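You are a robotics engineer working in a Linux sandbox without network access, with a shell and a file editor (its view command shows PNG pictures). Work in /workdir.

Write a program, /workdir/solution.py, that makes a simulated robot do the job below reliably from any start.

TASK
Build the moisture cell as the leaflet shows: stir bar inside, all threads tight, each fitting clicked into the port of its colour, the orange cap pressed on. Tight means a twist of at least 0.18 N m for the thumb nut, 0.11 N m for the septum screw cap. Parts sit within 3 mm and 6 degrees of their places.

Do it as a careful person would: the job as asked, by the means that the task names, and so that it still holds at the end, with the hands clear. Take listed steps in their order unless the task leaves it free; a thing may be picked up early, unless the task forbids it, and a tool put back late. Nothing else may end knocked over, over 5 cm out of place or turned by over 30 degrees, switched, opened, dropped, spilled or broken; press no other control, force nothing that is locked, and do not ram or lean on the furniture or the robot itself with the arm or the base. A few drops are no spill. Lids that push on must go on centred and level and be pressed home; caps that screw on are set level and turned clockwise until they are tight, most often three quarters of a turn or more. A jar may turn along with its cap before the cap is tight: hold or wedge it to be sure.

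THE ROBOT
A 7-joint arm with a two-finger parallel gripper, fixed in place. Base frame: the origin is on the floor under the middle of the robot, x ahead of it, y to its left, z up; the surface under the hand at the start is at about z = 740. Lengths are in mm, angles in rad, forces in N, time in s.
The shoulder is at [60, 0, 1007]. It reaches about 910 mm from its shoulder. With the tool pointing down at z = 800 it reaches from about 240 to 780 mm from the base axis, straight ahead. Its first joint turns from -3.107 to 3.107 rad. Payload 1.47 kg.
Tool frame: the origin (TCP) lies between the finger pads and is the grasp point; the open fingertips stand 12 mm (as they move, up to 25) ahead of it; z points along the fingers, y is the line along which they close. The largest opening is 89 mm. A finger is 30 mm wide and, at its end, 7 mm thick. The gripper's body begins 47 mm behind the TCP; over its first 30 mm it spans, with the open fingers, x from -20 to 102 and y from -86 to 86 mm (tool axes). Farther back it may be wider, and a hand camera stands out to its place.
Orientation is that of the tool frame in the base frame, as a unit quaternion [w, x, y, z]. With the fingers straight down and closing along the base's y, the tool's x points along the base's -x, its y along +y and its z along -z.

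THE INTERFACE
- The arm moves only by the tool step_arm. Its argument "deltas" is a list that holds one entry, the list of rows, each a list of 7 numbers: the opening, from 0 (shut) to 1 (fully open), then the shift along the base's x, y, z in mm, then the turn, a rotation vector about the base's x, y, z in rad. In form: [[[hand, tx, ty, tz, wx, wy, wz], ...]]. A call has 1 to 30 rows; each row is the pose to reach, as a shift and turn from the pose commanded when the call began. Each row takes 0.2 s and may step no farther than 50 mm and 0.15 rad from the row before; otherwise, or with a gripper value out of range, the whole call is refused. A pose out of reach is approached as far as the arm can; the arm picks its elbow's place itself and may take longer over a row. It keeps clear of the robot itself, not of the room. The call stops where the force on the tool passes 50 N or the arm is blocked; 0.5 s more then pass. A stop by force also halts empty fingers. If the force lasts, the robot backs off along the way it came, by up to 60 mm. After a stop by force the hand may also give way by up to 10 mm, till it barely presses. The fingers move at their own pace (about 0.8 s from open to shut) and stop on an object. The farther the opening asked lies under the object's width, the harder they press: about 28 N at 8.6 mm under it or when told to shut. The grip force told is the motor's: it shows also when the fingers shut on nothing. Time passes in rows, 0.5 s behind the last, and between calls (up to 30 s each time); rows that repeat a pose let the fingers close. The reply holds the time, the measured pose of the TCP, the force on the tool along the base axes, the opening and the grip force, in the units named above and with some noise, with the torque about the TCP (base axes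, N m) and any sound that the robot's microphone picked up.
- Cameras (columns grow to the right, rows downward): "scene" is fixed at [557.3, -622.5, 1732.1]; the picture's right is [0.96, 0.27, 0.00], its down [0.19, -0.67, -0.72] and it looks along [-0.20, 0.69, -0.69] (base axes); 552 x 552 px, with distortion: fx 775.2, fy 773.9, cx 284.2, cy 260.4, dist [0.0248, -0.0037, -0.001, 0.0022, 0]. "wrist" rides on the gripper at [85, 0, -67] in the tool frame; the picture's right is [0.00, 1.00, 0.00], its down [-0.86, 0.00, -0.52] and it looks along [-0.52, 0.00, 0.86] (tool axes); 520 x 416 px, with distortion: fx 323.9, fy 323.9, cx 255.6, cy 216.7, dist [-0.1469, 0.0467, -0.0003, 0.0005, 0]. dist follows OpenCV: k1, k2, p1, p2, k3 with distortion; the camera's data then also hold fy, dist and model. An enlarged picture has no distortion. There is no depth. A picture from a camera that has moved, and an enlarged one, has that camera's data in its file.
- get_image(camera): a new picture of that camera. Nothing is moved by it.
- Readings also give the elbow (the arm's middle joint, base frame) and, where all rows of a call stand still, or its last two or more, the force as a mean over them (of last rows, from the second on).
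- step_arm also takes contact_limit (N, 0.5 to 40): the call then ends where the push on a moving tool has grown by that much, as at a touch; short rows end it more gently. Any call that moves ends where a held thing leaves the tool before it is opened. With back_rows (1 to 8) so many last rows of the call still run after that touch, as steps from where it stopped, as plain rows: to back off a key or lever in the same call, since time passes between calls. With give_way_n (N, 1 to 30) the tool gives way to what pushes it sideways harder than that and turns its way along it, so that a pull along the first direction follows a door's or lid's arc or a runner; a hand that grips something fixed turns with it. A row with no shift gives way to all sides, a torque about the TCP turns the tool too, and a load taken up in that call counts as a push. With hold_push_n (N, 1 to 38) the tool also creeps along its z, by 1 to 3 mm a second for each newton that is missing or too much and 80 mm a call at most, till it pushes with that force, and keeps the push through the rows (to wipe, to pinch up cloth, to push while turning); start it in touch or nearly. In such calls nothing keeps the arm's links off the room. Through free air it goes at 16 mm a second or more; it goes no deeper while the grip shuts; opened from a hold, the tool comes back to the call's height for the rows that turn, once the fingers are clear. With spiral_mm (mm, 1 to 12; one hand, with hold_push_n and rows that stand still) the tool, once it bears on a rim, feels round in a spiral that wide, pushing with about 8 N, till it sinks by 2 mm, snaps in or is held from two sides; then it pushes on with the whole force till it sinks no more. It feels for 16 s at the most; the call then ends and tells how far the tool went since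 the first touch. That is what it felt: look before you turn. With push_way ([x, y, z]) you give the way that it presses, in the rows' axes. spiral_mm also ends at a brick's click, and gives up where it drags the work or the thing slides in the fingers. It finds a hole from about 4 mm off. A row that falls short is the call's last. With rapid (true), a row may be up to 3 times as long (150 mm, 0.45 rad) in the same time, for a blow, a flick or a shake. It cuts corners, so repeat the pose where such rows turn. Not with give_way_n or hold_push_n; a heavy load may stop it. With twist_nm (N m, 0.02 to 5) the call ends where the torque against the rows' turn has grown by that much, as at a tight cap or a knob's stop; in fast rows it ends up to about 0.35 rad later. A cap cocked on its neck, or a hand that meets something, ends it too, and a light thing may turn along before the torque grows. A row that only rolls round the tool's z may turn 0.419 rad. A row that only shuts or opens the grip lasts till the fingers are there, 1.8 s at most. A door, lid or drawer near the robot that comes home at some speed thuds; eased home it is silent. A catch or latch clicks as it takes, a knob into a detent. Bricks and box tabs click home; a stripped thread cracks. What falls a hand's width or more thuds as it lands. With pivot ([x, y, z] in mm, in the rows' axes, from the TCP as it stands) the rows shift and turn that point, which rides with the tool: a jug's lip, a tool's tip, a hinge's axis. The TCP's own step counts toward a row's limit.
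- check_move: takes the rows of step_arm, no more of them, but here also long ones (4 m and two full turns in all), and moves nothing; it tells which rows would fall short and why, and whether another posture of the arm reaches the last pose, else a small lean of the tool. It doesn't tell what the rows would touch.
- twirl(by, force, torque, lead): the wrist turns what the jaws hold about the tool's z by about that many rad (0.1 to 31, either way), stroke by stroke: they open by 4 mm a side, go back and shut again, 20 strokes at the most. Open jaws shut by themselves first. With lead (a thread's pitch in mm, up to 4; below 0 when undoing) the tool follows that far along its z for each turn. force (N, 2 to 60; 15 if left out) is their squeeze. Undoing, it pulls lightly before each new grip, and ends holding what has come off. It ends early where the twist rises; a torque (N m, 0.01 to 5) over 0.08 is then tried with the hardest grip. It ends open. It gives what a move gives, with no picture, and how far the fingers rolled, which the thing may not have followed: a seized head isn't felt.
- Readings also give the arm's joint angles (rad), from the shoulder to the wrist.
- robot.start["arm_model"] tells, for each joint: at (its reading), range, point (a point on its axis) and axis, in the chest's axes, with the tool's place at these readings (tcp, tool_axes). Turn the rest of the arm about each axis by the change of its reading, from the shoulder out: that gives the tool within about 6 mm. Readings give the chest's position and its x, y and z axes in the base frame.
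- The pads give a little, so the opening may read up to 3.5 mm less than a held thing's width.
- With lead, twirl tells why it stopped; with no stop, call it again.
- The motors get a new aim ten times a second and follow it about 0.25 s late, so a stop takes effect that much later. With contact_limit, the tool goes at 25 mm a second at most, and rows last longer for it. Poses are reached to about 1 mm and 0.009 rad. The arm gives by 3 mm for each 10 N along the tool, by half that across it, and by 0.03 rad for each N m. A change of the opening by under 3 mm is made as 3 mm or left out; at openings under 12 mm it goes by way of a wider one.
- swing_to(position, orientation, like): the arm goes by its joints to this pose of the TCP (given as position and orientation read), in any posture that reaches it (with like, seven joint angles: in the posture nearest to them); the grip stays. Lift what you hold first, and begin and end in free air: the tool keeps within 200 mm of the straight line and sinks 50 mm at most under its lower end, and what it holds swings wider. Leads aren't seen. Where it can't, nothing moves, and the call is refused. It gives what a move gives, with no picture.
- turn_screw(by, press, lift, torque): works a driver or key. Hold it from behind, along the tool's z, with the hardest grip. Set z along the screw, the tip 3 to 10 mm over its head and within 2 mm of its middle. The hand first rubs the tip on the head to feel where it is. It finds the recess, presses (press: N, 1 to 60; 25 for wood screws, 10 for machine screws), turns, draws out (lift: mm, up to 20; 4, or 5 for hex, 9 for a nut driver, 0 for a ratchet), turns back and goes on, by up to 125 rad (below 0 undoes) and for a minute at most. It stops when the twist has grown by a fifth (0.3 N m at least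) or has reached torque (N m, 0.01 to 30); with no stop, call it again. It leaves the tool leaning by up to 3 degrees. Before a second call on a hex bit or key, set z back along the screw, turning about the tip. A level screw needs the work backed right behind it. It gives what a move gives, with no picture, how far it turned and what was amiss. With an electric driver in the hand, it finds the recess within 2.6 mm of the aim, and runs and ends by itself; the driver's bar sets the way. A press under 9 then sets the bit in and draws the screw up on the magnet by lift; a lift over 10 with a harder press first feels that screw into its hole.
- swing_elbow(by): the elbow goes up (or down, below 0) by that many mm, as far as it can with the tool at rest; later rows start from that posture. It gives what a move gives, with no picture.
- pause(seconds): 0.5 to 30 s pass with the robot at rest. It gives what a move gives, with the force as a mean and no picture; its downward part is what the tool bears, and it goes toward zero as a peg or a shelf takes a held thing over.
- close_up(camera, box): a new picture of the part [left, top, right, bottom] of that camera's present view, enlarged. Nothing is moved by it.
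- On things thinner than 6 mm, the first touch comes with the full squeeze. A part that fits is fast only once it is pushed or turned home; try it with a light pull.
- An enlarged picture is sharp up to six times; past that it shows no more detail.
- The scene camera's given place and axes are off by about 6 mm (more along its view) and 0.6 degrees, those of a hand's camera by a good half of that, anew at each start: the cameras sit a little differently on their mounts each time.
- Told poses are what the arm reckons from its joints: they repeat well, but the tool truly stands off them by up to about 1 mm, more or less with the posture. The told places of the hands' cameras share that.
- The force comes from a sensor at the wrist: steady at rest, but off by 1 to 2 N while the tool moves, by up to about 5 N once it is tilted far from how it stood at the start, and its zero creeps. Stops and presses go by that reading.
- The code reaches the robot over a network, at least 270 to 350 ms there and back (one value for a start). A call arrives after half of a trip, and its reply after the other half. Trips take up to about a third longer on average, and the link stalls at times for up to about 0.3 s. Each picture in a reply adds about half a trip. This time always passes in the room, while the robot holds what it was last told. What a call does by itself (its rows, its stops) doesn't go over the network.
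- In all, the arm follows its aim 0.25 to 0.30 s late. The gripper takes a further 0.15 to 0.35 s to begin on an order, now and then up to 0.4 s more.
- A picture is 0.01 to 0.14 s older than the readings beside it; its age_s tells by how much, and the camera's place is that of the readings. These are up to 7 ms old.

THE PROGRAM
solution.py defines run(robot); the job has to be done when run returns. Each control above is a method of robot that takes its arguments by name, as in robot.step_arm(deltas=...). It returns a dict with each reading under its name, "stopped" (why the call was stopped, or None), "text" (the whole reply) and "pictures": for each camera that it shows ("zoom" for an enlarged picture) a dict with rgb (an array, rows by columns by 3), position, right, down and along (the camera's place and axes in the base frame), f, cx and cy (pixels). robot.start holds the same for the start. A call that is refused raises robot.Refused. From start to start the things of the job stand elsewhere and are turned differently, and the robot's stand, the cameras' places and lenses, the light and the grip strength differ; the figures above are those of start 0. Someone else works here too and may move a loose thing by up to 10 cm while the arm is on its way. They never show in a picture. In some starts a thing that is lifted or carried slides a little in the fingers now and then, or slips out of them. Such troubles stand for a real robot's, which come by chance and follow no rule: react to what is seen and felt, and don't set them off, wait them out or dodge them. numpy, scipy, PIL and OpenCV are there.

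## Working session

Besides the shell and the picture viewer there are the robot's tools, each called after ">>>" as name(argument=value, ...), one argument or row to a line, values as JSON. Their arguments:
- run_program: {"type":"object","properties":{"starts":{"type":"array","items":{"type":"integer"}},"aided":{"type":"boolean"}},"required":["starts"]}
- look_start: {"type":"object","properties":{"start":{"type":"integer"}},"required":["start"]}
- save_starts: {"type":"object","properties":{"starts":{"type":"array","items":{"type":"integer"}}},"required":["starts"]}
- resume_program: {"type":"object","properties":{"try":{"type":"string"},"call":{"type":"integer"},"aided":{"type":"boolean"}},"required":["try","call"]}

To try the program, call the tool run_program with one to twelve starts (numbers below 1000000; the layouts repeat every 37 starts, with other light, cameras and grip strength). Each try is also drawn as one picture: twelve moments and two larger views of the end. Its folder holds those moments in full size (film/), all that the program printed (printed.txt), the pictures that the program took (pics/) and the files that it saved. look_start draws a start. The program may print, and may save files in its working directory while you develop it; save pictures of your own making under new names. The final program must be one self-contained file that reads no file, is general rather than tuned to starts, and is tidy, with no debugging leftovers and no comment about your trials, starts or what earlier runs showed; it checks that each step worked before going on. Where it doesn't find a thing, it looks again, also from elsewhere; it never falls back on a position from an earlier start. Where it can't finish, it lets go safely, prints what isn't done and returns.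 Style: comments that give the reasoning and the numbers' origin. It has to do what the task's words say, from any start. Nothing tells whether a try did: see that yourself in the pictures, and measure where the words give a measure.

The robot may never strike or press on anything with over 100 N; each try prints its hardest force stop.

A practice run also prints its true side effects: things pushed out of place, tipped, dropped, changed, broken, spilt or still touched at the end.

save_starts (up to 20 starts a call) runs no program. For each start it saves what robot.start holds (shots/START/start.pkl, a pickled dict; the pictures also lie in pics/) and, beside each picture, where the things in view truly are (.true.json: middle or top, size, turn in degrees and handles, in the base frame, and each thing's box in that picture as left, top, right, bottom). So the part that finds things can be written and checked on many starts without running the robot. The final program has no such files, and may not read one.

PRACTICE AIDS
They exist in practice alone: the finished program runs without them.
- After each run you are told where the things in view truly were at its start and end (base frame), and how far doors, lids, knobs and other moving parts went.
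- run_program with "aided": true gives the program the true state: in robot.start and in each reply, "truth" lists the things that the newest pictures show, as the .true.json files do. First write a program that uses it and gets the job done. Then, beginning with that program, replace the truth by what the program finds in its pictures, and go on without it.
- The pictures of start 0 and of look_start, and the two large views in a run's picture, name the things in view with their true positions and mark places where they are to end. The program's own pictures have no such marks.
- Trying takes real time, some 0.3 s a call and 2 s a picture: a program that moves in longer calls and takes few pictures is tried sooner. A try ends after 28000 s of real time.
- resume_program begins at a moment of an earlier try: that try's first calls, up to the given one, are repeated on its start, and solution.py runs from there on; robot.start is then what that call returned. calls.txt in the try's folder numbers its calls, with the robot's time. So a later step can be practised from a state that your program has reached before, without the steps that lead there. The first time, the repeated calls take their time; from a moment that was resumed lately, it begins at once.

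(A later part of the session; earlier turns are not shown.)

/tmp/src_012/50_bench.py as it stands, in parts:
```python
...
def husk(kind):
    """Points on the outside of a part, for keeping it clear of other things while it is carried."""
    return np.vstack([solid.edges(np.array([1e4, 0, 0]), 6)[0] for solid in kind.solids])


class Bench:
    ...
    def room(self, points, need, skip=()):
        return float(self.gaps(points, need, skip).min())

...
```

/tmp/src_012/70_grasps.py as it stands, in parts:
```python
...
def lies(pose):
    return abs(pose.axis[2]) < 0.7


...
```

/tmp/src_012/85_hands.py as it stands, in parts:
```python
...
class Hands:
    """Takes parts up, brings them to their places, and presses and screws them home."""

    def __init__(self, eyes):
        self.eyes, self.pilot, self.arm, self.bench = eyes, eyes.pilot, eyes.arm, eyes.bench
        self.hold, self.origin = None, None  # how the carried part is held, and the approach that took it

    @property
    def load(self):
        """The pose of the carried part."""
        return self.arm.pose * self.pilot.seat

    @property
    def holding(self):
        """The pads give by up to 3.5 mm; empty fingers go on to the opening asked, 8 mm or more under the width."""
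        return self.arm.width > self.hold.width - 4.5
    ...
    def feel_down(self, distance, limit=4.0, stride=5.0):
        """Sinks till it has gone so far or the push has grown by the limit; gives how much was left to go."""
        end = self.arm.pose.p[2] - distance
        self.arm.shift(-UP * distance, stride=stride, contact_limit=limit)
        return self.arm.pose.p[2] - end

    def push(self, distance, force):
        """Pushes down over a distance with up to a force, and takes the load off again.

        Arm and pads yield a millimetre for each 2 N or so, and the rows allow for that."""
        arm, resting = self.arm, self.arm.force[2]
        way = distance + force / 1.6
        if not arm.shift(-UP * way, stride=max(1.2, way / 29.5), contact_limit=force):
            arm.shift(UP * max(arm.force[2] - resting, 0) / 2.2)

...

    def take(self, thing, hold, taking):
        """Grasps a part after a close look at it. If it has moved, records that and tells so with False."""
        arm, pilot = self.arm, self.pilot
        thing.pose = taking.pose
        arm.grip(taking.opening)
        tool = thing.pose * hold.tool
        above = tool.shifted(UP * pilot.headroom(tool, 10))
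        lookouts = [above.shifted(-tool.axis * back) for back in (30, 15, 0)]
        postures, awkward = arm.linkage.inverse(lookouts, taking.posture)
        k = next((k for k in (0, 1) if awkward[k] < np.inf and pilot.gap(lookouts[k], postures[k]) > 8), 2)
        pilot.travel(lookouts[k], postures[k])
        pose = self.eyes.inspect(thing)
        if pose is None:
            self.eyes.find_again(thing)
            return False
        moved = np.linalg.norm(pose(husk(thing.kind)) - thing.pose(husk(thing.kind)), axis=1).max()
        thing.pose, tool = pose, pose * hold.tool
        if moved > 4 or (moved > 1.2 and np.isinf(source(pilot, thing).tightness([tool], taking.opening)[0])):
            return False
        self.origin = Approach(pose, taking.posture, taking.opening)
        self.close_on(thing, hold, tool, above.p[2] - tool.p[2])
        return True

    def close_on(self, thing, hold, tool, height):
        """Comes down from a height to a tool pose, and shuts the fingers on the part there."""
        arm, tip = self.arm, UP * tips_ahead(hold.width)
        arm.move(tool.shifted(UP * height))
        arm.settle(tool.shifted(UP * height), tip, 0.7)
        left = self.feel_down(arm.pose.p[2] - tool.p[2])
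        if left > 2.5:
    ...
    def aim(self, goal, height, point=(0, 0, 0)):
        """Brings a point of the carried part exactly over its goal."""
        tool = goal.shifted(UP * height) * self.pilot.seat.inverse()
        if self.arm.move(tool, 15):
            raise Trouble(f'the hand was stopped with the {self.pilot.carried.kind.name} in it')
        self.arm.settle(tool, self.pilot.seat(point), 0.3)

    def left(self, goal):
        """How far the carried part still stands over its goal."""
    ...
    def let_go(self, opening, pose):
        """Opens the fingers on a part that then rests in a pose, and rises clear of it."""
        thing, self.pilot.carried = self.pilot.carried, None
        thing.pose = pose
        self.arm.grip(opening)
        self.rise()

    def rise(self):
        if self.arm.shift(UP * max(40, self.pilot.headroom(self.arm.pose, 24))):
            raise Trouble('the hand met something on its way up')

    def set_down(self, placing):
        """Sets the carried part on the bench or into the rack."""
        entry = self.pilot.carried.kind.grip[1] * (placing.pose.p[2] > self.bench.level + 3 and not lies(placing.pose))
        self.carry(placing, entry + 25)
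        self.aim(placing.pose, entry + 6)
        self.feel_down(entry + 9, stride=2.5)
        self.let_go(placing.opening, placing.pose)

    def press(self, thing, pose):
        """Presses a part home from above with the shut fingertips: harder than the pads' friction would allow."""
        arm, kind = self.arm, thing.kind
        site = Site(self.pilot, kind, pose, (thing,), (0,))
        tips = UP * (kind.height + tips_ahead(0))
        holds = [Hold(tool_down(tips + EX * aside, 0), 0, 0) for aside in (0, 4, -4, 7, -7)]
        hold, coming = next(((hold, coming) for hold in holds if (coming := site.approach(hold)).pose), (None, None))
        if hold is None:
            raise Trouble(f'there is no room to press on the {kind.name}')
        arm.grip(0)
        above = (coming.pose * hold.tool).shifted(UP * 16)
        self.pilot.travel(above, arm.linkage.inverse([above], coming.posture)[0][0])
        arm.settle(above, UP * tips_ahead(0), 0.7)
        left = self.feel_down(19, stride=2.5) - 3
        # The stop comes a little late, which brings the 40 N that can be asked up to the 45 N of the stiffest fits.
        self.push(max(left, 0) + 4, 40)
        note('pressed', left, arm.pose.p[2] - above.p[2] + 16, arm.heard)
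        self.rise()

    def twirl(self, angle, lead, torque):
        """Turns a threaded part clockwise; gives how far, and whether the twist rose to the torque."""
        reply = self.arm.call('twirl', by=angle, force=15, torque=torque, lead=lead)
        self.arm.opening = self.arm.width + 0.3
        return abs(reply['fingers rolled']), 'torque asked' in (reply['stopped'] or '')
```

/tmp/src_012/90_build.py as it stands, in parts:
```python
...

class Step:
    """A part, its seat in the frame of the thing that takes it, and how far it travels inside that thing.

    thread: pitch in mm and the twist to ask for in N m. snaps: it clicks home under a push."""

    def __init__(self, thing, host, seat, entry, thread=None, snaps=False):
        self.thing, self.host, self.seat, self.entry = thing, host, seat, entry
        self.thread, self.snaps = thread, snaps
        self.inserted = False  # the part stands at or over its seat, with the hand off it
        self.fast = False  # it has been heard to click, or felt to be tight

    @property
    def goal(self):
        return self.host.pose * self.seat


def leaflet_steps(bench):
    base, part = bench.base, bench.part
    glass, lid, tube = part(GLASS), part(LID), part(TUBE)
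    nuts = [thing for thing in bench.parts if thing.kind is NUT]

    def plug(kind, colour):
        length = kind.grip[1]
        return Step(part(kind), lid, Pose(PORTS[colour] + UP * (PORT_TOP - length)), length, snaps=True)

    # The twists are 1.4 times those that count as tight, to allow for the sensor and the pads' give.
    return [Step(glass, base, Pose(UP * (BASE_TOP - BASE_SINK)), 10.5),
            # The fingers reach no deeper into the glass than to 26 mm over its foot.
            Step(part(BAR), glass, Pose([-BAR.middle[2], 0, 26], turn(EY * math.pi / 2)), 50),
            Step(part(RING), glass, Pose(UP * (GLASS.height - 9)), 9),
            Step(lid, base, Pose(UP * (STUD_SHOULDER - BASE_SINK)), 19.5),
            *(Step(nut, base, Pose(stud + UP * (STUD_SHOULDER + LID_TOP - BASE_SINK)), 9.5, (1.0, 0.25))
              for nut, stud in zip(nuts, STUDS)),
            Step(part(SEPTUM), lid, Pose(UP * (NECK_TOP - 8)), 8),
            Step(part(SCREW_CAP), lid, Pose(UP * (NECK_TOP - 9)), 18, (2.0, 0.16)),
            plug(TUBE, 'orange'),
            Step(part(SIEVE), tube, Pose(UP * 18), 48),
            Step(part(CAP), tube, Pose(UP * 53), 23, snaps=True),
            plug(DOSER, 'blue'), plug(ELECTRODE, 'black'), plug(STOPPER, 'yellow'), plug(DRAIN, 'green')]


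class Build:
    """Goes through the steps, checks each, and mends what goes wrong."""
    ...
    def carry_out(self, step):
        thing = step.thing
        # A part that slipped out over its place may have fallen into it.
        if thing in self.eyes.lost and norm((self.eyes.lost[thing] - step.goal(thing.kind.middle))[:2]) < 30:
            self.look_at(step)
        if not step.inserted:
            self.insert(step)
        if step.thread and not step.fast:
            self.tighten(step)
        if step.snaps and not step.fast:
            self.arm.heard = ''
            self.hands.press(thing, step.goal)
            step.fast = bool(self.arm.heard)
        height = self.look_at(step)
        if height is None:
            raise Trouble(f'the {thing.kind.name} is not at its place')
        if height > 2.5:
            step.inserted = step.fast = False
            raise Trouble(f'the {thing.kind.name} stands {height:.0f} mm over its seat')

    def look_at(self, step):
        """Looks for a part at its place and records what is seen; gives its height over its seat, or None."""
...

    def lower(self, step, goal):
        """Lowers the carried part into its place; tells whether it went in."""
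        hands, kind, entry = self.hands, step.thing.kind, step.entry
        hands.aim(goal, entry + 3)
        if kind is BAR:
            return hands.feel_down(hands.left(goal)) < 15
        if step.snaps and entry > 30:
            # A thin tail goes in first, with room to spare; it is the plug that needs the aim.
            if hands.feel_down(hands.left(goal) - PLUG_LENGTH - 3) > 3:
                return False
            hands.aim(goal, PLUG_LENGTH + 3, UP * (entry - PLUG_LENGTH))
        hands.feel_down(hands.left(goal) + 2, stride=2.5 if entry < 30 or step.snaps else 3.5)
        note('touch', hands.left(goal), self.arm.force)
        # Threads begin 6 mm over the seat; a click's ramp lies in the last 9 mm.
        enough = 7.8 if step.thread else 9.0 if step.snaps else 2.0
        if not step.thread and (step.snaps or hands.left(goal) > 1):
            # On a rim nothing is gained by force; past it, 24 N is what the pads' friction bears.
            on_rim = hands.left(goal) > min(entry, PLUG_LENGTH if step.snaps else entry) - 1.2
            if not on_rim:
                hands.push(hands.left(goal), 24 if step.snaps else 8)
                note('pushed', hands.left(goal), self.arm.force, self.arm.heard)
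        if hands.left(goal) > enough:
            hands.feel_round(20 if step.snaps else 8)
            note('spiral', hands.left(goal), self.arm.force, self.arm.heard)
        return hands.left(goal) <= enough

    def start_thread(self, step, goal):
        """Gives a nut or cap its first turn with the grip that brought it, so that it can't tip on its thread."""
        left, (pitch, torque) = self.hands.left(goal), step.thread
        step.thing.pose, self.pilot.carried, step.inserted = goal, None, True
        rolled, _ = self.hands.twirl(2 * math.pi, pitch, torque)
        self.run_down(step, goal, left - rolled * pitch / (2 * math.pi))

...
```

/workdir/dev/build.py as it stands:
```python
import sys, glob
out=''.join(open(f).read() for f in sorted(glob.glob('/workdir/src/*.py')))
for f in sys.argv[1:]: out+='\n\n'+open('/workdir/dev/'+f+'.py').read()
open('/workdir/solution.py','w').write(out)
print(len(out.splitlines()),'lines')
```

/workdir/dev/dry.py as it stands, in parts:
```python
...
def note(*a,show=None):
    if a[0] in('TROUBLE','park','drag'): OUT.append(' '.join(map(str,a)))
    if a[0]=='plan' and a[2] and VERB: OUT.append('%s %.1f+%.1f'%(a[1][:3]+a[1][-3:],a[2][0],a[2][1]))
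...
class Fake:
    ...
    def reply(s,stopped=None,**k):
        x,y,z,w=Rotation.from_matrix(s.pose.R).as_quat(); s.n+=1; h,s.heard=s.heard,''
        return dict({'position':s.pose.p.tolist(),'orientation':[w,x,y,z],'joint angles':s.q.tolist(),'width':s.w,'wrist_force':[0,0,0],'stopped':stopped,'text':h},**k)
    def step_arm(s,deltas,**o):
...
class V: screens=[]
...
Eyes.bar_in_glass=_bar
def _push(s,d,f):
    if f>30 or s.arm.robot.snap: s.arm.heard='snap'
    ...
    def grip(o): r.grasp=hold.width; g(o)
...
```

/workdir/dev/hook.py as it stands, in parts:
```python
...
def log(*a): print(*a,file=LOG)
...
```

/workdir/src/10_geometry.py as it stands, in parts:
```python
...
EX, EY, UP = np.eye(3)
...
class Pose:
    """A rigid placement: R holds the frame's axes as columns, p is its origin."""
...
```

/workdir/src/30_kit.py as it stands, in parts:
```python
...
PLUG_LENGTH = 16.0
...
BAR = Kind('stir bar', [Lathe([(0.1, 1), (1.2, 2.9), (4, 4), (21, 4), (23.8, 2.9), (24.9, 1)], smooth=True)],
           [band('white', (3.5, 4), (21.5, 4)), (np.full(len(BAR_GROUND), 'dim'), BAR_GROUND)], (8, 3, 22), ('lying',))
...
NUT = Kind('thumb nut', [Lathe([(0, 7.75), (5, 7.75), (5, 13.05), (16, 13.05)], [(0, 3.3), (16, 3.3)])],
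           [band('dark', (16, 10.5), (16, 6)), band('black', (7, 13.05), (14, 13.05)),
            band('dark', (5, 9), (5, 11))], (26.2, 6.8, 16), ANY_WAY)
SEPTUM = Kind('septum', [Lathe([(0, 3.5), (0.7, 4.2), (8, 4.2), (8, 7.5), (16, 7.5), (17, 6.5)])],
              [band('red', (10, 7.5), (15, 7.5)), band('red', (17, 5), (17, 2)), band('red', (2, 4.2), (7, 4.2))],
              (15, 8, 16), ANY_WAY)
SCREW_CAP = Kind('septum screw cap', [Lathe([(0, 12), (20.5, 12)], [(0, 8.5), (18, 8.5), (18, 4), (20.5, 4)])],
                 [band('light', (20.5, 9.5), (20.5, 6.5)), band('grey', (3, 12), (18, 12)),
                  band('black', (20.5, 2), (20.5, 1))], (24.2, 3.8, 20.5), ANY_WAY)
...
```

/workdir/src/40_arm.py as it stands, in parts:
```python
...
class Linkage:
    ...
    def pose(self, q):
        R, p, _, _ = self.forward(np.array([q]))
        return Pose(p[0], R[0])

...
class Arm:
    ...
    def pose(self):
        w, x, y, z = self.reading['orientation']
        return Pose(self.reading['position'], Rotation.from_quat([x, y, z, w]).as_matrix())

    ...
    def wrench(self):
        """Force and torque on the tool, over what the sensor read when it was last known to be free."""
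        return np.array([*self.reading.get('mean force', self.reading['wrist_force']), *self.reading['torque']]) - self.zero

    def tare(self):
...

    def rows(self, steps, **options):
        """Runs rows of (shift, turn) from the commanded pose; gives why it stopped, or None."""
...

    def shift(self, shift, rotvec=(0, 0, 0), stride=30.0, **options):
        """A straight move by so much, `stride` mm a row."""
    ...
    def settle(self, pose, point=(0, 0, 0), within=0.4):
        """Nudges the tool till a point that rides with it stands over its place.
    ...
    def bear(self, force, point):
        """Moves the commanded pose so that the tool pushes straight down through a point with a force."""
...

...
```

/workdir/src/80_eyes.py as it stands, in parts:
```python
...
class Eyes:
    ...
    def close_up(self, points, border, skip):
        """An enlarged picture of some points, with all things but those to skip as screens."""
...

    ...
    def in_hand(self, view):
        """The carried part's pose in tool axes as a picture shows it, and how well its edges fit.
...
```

```bash
cd /workdir && python - <<'E'
def sub(f,a,b,n=1):
    p='src/'+f; s=open(p).read(); assert s.count(a)>=1,(f,a); assert n!=1 or s.count(a)==1,(f,a,s.count(a)); open(p,'w').write(s.replace(a,b))
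def between(f,a,b,new):
    p='src/'+f; s=open(p).read(); i=s.index(a); j=s.index(b,i) if b else len(s); open(p,'w').write(s[:i]+new+s[j:])
H='85_hands.py'
sub(H,"""approach that took it
""","""approach that took it
        self.doubted = set()  # the parts that were once let go again because they looked wrong in the fingers
""")
between(H,'    def push(','    def take(','''    def push(self, force, point, home):
        """Pushes down through a point, harder and harder, till it clicks, the tool has sunk to the height
        `home` or the force is reached; then takes the load off. Side forces would jam a plug, so each step
        also undoes those that it feels."""
        arm = self.arm
        for _ in range(16):
            if arm.heard or arm.pose.p[2] < home or arm.wrench[2] > force - 1.5:
                break
            arm.bear(min(max(arm.wrench[2], 0) + 6, force), point)
        note('pushed', arm.pose.p[2] - home, arm.wrench, arm.heard)
        arm.bear(0, point)

    def feel_round(self):
        """Finds an opening on whose rim the carried part has caught."""
        self.arm.rows(np.zeros((2, 6)), hold_push_n=8, spiral_mm=3, push_way=[0, 0, -1])
        self.arm.bear(0, self.load.p)

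''')
sub(H,"""        self.close_on(thing, hold, tool, above.p[2] - tool.p[2])
        return True
""","""        self.close_on(thing, hold, tool, above.p[2] - tool.p[2])
        # The part can have been moved since the close look, and yet have come between the fingers.
        _, share = self.eyes.in_hand(self.eyes.close_up(self.load(husk(thing.kind)), 12, ()))
        if share < 0.35 and thing not in self.doubted:
            self.doubted.add(thing)
            self.let_go(taking.opening, pose)
            return False
        return True
""")
sub(H,"""        self.arm.settle(tool, self.pilot.seat(point), 0.3)
""","""        self.arm.settle(tool, self.pilot.seat(point), 0.3)
        self.arm.tare()
""")
sub(H,"""        entry = self.pilot.carried.kind.grip[1] * (placing.pose.p[2] > self.bench.level + 3 and not lies(placing.pose))
""","""        points = placing.pose(husk(self.pilot.carried.kind))
        entry = next((lift for lift in range(0, 80, 4) if self.bench.room(points + UP * lift, 0) > 0), 0)
""")
sub(H,'"""Sets the carried part on the bench or into the rack."""','"""Sets the carried part on the bench, or back into the stand that it came from."""')
between(H,"        left = self.feel_down(19","    def twirl(",'''        arm.tare()
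        self.feel_down(19, stride=2.5)
        # The stiffest push fits take 45 N, and the robot stops itself at 50.
        self.push(45, pose(UP * kind.height), above.p[2] - 19)
        self.rise()

''')
B='90_build.py'
between(B,"class Step:","    @property",'''class Step:
    """A part, its seat in the frame of the thing that takes it, and how far it travels inside that thing.

    rim: the height over its seat at which the close fit begins, if that is less than the entry.
    thread: pitch in mm and the twist to ask for in N m. snaps: it clicks home under a push."""

    def __init__(self, thing, host, seat, entry, rim=None, thread=None, snaps=False):
        self.thing, self.host, self.seat, self.entry, self.rim = thing, host, seat, entry, rim or entry
        self.thread, self.snaps = thread, snaps
        self.inserted = False  # the part stands at or over its seat, with the hand off it
        self.fast = False  # it has been heard to click, or felt to be tight

''')
sub(B,"length)), length, snaps=True)","length)), length, PLUG_LENGTH, snaps=True)")
sub(B,"9.5, (1.0, 0.25))","9.5, thread=(1.0, 0.25))")
sub(B,"18, (2.0, 0.16))","18, 9.5, (2.0, 0.16))")
sub(B,"Pose(UP * 53), 23, snaps=True)","Pose(UP * 53), 23, 13, snaps=True)")
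between(B,"    def lower(","    def start_thread(",'''    def lower(self, step, goal):
        """Lowers the carried part into its place; tells whether it went in. If not, it is lifted out again."""
        arm, hands = self.arm, self.hands
        hands.aim(goal, step.entry + 3)
        if step.thing.kind is BAR:
            return hands.feel_down(hands.left(goal)) < 15
        if step.entry > step.rim + 20 and hands.feel_down(step.entry - step.rim) < 3:
            # A thin tail goes in first, with room to spare; it is the plug that needs the aim.
            hands.aim(goal, step.rim + 3, UP * (step.entry - step.rim))
        # Threads and the ramps of clicks begin well over the seat, but past the rim.
        past_rim = step.rim - 1.3
        enough = past_rim if step.thread else past_rim - 2 if step.snaps else 2.0
        for second_try in (False, True):
            if second_try:
                hands.feel_round()
                note('spiral', hands.left(goal), arm.wrench, arm.heard)
            hands.feel_down(hands.left(goal) + 2, stride=2.5 if step.rim < 30 else 3.5)
            left = hands.left(goal)
            note('touch', left, arm.wrench)
            if left < past_rim and not step.thread and (step.snaps or left > 1):
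                # The pads' friction bears 26 N; if the tool sinks past the seat, the part slides in them.
                hands.push(26 if step.snaps else 8, goal.p, arm.pose.p[2] - left + (-2.5 if step.snaps else 1))
            if hands.left(goal) < enough:
                return True
        # A part that sticks is in after all; pulling harder would lift what it sticks in.
        return bool(arm.shift(UP * (step.entry + 3 - hands.left(goal)), stride=5, contact_limit=6))

''')
sub(B,"""        if height > 2.5:
            step.inserted = step.fast = False
""","""        if height > 2.5:
            # A push fit is pressed once more before it is taken out and put in afresh.
            step.inserted, step.fast = step.snaps and not step.pressed_again, False
            step.pressed_again = step.inserted
""")
sub(B,"""felt to be tight
""","""felt to be tight
        self.pressed_again = False
""")
E
sed -i 's/^def _push(s,d,f):/def _push(s,f,p,home):/; s/    if f>30 or s.arm.robot.snap: s.arm.heard=.snap./    if f>30 or s.arm.robot.snap: s.arm.heard="snap"/' dev/dry.py; sed -i "s/'wrist_force':\[0,0,0\],/'wrist_force':[0,0,0],'torque':[0,0,0],/" dev/dry.py; cd dev; for i in 0 1 2 3 4 5 6; do python dry.py $i; done > /tmp/d1.txt 2>&1 & cd /workdir/dev; for i in 7 8 9 11 12 13; do python dry.py $i; done > /tmp/d2.txt 2>&1; wait; cat /tmp/d1.txt /tmp/d2.txt | cut -c1-400
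```

```text
0 None ok 277 calls 34s | park port stopper
Trying again: the fingers can not get at the port stopper.
Trying again: the fingers can not get at the port stopper.
Trying again: the fingers can not get at the port stopper.
Trying again: the fingers can not get at the port stopper.
Trying again: the fingers can not get at the port stopper.
Trying again: the fingers can not get at the port stopper.
Trying again: the fingers can not get at the port stopper.
Trying again: the fingers can not get at the port stopper.
1 None FAIL the fingers can not get at the port stopper 236 calls 115s | park port stopper; TROUBLE the fingers can not get at the port stopper; park port stopper; park port stopper; TROUBLE the fingers can not get at the port stopper; park port stopper; park thumb nut; park port stopper; TROUBLE the fingers can not get at the port stopper; park port stopper; TROUBLE the fingers can not get at the
2 None ok 270 calls 48s | park drying tube
3 None ok 277 calls 26s | park thumb nut
4 None ok 260 calls 28s | 
5 None ok 274 calls 25s | park sieve cartridge
6 None ok 295 calls 32s | park thumb nut; park thumb nut
7 None ok 292 calls 46s | park septum screw cap; park drying tube
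8 None ok 258 calls 26s | 
9 None ok 284 calls 32s | park drying tube
11 None ok 282 calls 35s | park drying tube
12 None ok 294 calls 37s | park septum; park seal ring
13 None ok 261 calls 40s | 
```

```bash
cd /workdir && cat > dev/y3.py <<'E'
SKIP=(BAR,NUT,SEPTUM,SCREW_CAP)
_pe=Build.persist
def _pe2(self,action,attempts):
    try: return _pe(self,action,min(attempts,2))
    except Trouble as e:
        if attempts!=7: raise
        log('# GAVE UP',e)
Build.persist=_pe2
E
python dev/build.py hook y1 y3; cat > /tmp/mon.sh <<'E'
while true; do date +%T; free -m | sed -n 2p; top -bn1 | sed -n '8,16p' | awk '{print $6,$9,$12}' | tr '\n' ';'; echo; sleep 240; done
E
nohup bash /tmp/mon.sh > /tmp/mon.txt 2>&1 &
```

```text
2197 lines
```

>>> run_program(
  starts=[0,2,3,4,7,10],
  aided=true,
)

```text
start 0: the program ran to its end; ended at 793 s after 453 calls; force stops 0; side effects: none; picture: runs/014_start0/film.png
truly, at the start (base frame, mm): glass cell middle [275.0, 526.0, 776.0], turned 127.0 degrees; cell stir bar middle [179.0, 551.0, 744.0], turned -128.0 degrees; seal ring middle [132.0, 706.0, 746.0], turned -159.0 degrees; cell lid middle [218.0, 284.0, 754.0], turned -63.0 degrees; septum middle [116.0, 377.0, 748.0], turned -105.0 degrees; sieve cartridge middle [505.0, 352.0, 769.0], turned -48.0 degrees; thumb nut middle [340.0, 176.0, 748.0], turned 20.0 degrees; thumb nut middle [244.0, 425.0, 748.0], turned -157.0 degrees; septum screw cap middle [36.0, 594.0, 750.0], turned 139.0 degrees; platinum electrode middle [589.0, 323.0, 798.0], turned -58.0 degrees; dosing tip middle [642.0, 238.0, 795.0], turned -58.0 degrees; drain tube middle [615.0, 280.0, 795.0], turned -58.0 degrees; port stopper middle [358.0, 251.0, 748.0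], turned -73.0 degrees; drying tube middle [493.0, -2.0, 750.0], turned 42.0 degrees; drying tube cap middle [419.0, 204.0, 753.0], turned 132.0 degrees; septum stand middle [129.0, 497.0, 747.0], turned -45.0 degrees
truly, at the end (base frame, mm): glass cell middle [373.0, 374.0, 811.0], turned 129.0 degrees; cell stir bar middle [179.0, 551.0, 744.0], turned -128.0 degrees; cell lid middle [372.0, 373.0, 864.0], turned -45.0 degrees; septum middle [116.0, 377.0, 748.0], turned -105.0 degrees; thumb nut middle [340.0, 176.0, 748.0], turned 20.0 degrees; thumb nut middle [244.0, 425.0, 748.0], turned -157.0 degrees; septum screw cap middle [36.0, 594.0, 750.0], turned 139.0 degrees; platinum electrode middle [359.0, 398.0, 862.0], turned -6.0 degrees; dosing tip middle [397.0, 361.0, 859.0], turned -61.0 degrees; drain tube middle [344.0, 369.0, 859.0], turned -127.0 degrees; port stopper middle [368.0, 346.0, 877.0], turned -73.0 degrees; drying tube middle [392.0, 393.0, 885.0], turned -37.0 degrees; drying tube cap middle [392.0, 393.0, 922.0], turned 143.0 degrees; moisture cell leaflet middle [523.0, 618.0, 873.0], turned -49.0 degrees; septum stand middle [129.0, 497.0, 747.0], turned -45.0 degrees; sieve stand middle [384.0, 115.0, 753.0], turned -45.0 degrees
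Trying again: the fingers did not close on the seal ring.
Trying again: the sieve cartridge does not go in.
Trying again: the orange cap stands 4 mm over its seat.
The moisture cell is built.

start 2: the program ran to its end; ended at 778 s after 426 calls; force stops 0; side effects: none; picture: runs/014_start2/film.png
truly, at the start (base frame, mm): glass cell middle [227.0, 564.0, 776.0], turned 73.0 degrees; cell stir bar middle [132.0, 373.0, 744.0], turned -100.0 degrees; seal ring middle [187.0, 745.0, 746.0], turned -147.0 degrees; cell lid middle [270.0, 247.0, 754.0], turned -118.0 degrees; septum middle [185.0, 438.0, 748.0], turned -62.0 degrees; sieve cartridge middle [479.0, 342.0, 769.0], turned 176.0 degrees; thumb nut middle [103.0, 343.0, 748.0], turned -139.0 degrees; thumb nut middle [64.0, 648.0, 748.0], turned -77.0 degrees; septum screw cap middle [-11.0, 471.0, 750.0], turned -2.0 degrees; platinum electrode middle [599.0, 256.0, 798.0], turned -26.0 degrees; dosing tip middle [689.0, 212.0, 795.0], turned -26.0 degrees; drain tube middle [644.0, 234.0, 795.0], turned -26.0 degrees; port stopper middle [539.0, 333.0, 748.0], turned -7.0 degrees; drying tube middle [428.0, 218.0, 750.0], turned 31.0 degrees; drying tube cap middle [614.0, 94.0, 753.0], turned -107.0 degrees; septum stand middle [129.0, 497.0, 747.0], turned -45.0 degrees
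truly, at the end (base frame, mm): glass cell middle [374.0, 373.0, 811.0], turned 75.0 degrees; cell stir bar middle [132.0, 373.0, 744.0], turned -100.0 degrees; cell lid middle [373.0, 372.0, 864.0], turned -45.0 degrees; septum middle [185.0, 438.0, 748.0], turned -62.0 degrees; thumb nut middle [103.0, 343.0, 748.0], turned -139.0 degrees; thumb nut middle [64.0, 648.0, 748.0], turned -77.0 degrees; septum screw cap middle [-11.0, 471.0, 750.0], turned -2.0 degrees; platinum electrode middle [361.0, 397.0, 862.0], turned 86.0 degrees; dosing tip middle [398.0, 359.0, 859.0], turned 40.0 degrees; drain tube middle [346.0, 368.0, 859.0], turned -29.0 degrees; port stopper middle [369.0, 344.0, 877.0], turned -79.0 degrees; drying tube middle [393.0, 392.0, 885.0], turned 123.0 degrees; drying tube cap middle [393.0, 392.0, 922.0], turned -39.0 degrees; moisture cell leaflet middle [475.0, 610.0, 873.0], turned -43.0 degrees; sieve stand middle [384.0, 115.0, 753.0], turned -45.0 degrees; septum stand middle [129.0, 497.0, 747.0], turned -45.0 degrees
Trying again: the orange cap stands 4 mm over its seat.
The moisture cell is built.

start 3: the program ran to its end; ended at 613 s after 360 calls; force stops 0; side effects: none; picture: runs/014_start3/film.png
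truly, at the start (base frame, mm): glass cell middle [367.0, 584.0, 776.0], turned 74.0 degrees; cell stir bar middle [117.0, 608.0, 744.0], turned -8.0 degrees; seal ring middle [295.0, 695.0, 746.0], turned -58.0 degrees; cell lid middle [348.0, 309.0, 754.0], turned -37.0 degrees; septum middle [136.0, 535.0, 748.0], turned 105.0 degrees; sieve cartridge middle [607.0, 84.0, 769.0], turned -128.0 degrees; thumb nut middle [230.0, 418.0, 748.0], turned 23.0 degrees; thumb nut middle [180.0, 780.0, 748.0], turned -96.0 degrees; septum screw cap middle [108.0, 460.0, 750.0], turned -111.0 degrees; platinum electrode middle [644.0, 334.0, 798.0], turned -55.0 degrees; dosing tip middle [701.0, 251.0, 795.0], turned -55.0 degrees; drain tube middle [673.0, 293.0, 795.0], turned -55.0 degrees; port stopper middle [445.0, 198.0, 748.0], turned 146.0 degrees; drying tube middle [506.0, 247.0, 750.0], turned 16.0 degrees; drying tube cap middle [743.0, 131.0, 753.0], turned 14.0 degrees; sieve stand middle [490.0, 151.0, 753.0], turned -45.0 degrees
truly, at the end (base frame, mm): glass cell middle [480.0, 409.0, 811.0], turned 58.0 degrees; cell stir bar middle [117.0, 608.0, 744.0], turned -8.0 degrees; seal ring middle [480.0, 410.0, 844.0], turned -41.0 degrees; cell lid middle [479.0, 408.0, 864.0], turned -45.0 degrees; septum middle [136.0, 535.0, 748.0], turned 105.0 degrees; thumb nut middle [230.0, 418.0, 748.0], turned 23.0 degrees; thumb nut middle [180.0, 780.0, 748.0], turned -96.0 degrees; septum screw cap middle [108.0, 460.0, 750.0], turned -111.0 degrees; platinum electrode middle [467.0, 432.0, 862.0], turned -19.0 degrees; dosing tip middle [504.0, 395.0, 859.0], turned -62.0 degrees; drain tube middle [452.0, 403.0, 859.0], turned 57.0 degrees; port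 stopper middle [475.0, 380.0, 877.0], turned -90.0 degrees; drying tube middle [499.0, 427.0, 885.0], turned -45.0 degrees; drying tube cap middle [499.0, 427.0, 922.0], turned 55.0 degrees; electrode holder stand middle [672.0, 292.0, 772.0], turned -55.0 degrees; sieve stand middle [490.0, 151.0, 753.0], turned -45.0 degrees
Trying again: the fingers did not close on the seal ring.
Trying again: the orange cap stands 4 mm over its seat.
The moisture cell is built.

start 4: the program ran to its end; ended at 710 s after 408 calls; force stops 0; side effects: none; picture: runs/014_start4/film.png
truly, at the start (base frame, mm): glass cell middle [390.0, 544.0, 776.0], turned 160.0 degrees; cell stir bar middle [373.0, 423.0, 744.0], turned 40.0 degrees; seal ring middle [155.0, 633.0, 746.0], turned 76.0 degrees; cell lid middle [384.0, 209.0, 754.0], turned 111.0 degrees; septum middle [172.0, 413.0, 748.0], turned -64.0 degrees; sieve cartridge middle [698.0, -23.0, 769.0], turned -7.0 degrees; thumb nut middle [209.0, 354.0, 748.0], turned -41.0 degrees; thumb nut middle [-1.0, 482.0, 748.0], turned -49.0 degrees; septum screw cap middle [269.0, 368.0, 750.0], turned -61.0 degrees; platinum electrode middle [673.0, 202.0, 798.0], turned -27.0 degrees; dosing tip middle [762.0, 156.0, 795.0], turned -27.0 degrees; drain tube middle [718.0, 179.0, 795.0], turned -27.0 degrees; port stopper middle [715.0, 40.0, 748.0], turned -118.0 degrees; drying tube middle [658.0, 300.0, 750.0], turned 173.0 degrees; drying tube cap middle [573.0, 0.0, 753.0], turned 46.0 degrees; septum stand middle [235.0, 462.0, 747.0], turned -45.0 degrees
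truly, at the end (base frame, mm): glass cell middle [480.0, 339.0, 811.0], turned 155.0 degrees; cell stir bar middle [373.0, 423.0, 744.0], turned 40.0 degrees; cell lid middle [479.0, 337.0, 864.0], turned -45.0 degrees; septum middle [172.0, 413.0, 748.0], turned -64.0 degrees; thumb nut middle [209.0, 354.0, 748.0], turned -41.0 degrees; thumb nut middle [-1.0, 482.0, 748.0], turned -49.0 degrees; septum screw cap middle [269.0, 368.0, 750.0], turned -61.0 degrees; platinum electrode middle [467.0, 362.0, 862.0], turned -16.0 degrees; dosing tip middle [504.0, 324.0, 859.0], turned 98.0 degrees; drain tube middle [452.0, 332.0, 859.0], turned -141.0 degrees; port stopper middle [475.0, 309.0, 877.0], turned -75.0 degrees; drying tube middle [499.0, 356.0, 885.0], turned 137.0 degrees; drying tube cap middle [499.0, 356.0, 922.0], turned 101.0 degrees; moisture cell leaflet middle [632.0, 571.0, 873.0], turned -48.0 degrees; sieve stand middle [490.0, 80.0, 753.0], turned -45.0 degrees; septum stand middle [235.0, 462.0, 747.0], turned -45.0 degrees
Trying again: the arm was stopped on its way.
Trying again: the sieve cartridge is not at its place.
Trying again: the orange cap stands 4 mm over its seat.
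The moisture cell is built.

start 7: the program ran to its end; ended at 707 s after 400 calls; force stops 0; side effects: none; picture: runs/014_start7/film.png
truly, at the start (base frame, mm): glass cell middle [421.0, 471.0, 776.0], turned 151.0 degrees; cell stir bar middle [242.0, 313.0, 744.0], turned 57.0 degrees; seal ring middle [163.0, 581.0, 746.0], turned 139.0 degrees; cell lid middle [331.0, 275.0, 754.0], turned 51.0 degrees; septum middle [338.0, 672.0, 748.0], turned 155.0 degrees; sieve cartridge middle [759.0, 18.0, 769.0], turned 132.0 degrees; thumb nut middle [200.0, 362.0, 748.0], turned -136.0 degrees; thumb nut middle [351.0, 619.0, 748.0], turned 121.0 degrees; septum screw cap middle [458.0, 229.0, 750.0], turned 110.0 degrees; platinum electrode middle [694.0, 172.0, 798.0], turned -45.0 degrees; dosing tip middle [764.0, 101.0, 795.0], turned -45.0 degrees; drain tube middle [729.0, 137.0, 795.0], turned -45.0 degrees; port stopper middle [583.0, 125.0, 748.0], turned -66.0 degrees; drying tube middle [830.0, 177.0, 750.0], turned 104.0 degrees; drying tube cap middle [477.0, 138.0, 753.0], turned 131.0 degrees; sieve stand middle [525.0, 45.0, 753.0], turned -45.0 degrees
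truly, at the end (base frame, mm): glass cell middle [515.0, 302.0, 811.0], turned 149.0 degrees; cell stir bar middle [242.0, 313.0, 744.0], turned 57.0 degrees; cell lid middle [514.0, 302.0, 864.0], turned -45.0 degrees; thumb nut middle [200.0, 362.0, 748.0], turned -136.0 degrees; septum screw cap middle [458.0, 229.0, 750.0], turned 110.0 degrees; platinum electrode middle [502.0, 327.0, 862.0], turned 63.0 degrees; dosing tip middle [539.0, 289.0, 859.0], turned 81.0 degrees; drain tube middle [487.0, 298.0, 859.0], turned 63.0 degrees; port stopper middle [510.0, 274.0, 877.0], turned -107.0 degrees; drying tube middle [534.0, 322.0, 885.0], turned -53.0 degrees; drying tube cap middle [534.0, 321.0, 922.0], turned 178.0 degrees; moisture cell leaflet middle [685.0, 486.0, 873.0], turned -45.0 degrees; sieve stand middle [525.0, 45.0, 753.0], turned -45.0 degrees; septum stand middle [271.0, 426.0, 747.0], turned -45.0 degrees; stopper stand middle [656.0, 84.0, 754.0], turned -50.0 degrees; electrode holder stand middle [729.0, 136.0, 772.0], turned -45.0 degrees
Trying again: the sieve cartridge stands 3 mm over its seat.
Trying again: the orange cap stands 4 mm over its seat.
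The moisture cell is built.

start 10: the program ran to its end; ended at 668 s after 391 calls; force stops 0; side effects: none; picture: runs/014_start10/film.png
truly, at the start (base frame, mm): glass cell middle [400.0, 443.0, 776.0], turned 44.0 degrees; cell stir bar middle [107.0, 481.0, 744.0], turned 88.0 degrees; seal ring middle [337.0, 583.0, 746.0], turned -37.0 degrees; cell lid middle [379.0, 179.0, 754.0], turned -50.0 degrees; septum middle [341.0, 374.0, 748.0], turned 150.0 degrees; sieve cartridge middle [739.0, -95.0, 769.0], turned -118.0 degrees; thumb nut middle [148.0, 353.0, 748.0], turned -100.0 degrees; thumb nut middle [209.0, 317.0, 748.0], turned 111.0 degrees; septum screw cap middle [10.0, 457.0, 750.0], turned -172.0 degrees; platinum electrode middle [686.0, 109.0, 798.0], turned -53.0 degrees; dosing tip middle [747.0, 29.0, 795.0], turned -53.0 degrees; drain tube middle [717.0, 69.0, 795.0], turned -53.0 degrees; port stopper middle [637.0, -71.0, 748.0], turned -16.0 degrees; drying tube middle [656.0, 242.0, 750.0], turned 78.0 degrees; drying tube cap middle [589.0, 190.0, 753.0], turned -122.0 degrees; septum stand middle [235.0, 391.0, 747.0], turned -45.0 degrees
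truly, at the end (base frame, mm): glass cell middle [480.0, 268.0, 811.0], turned -18.0 degrees; cell stir bar middle [107.0, 481.0, 744.0], turned 88.0 degrees; cell lid middle [479.0, 266.0, 864.0], turned -45.0 degrees; septum middle [341.0, 374.0, 748.0], turned 150.0 degrees; thumb nut middle [148.0, 353.0, 748.0], turned -100.0 degrees; thumb nut middle [209.0, 317.0, 748.0], turned 111.0 degrees; septum screw cap middle [10.0, 457.0, 750.0], turned -172.0 degrees; platinum electrode middle [466.0, 291.0, 862.0], turned 6.0 degrees; dosing tip middle [504.0, 254.0, 859.0], turned -56.0 degrees; drain tube middle [451.0, 262.0, 859.0], turned 128.0 degrees; port stopper middle [475.0, 239.0, 877.0], turned -105.0 degrees; drying tube middle [499.0, 286.0, 885.0], turned -54.0 degrees; drying tube cap middle [498.0, 286.0, 922.0], turned -84.0 degrees; sieve stand middle [490.0, 9.0, 753.0], turned -45.0 degrees; septum stand middle [235.0, 391.0, 747.0], turned -45.0 degrees; moisture cell leaflet middle [673.0, 510.0, 873.0], turned -48.0 degrees
Trying again: the sieve cartridge is not at its place.
Trying again: the orange cap stands 4 mm over its seat.
The moisture cell is built.
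```

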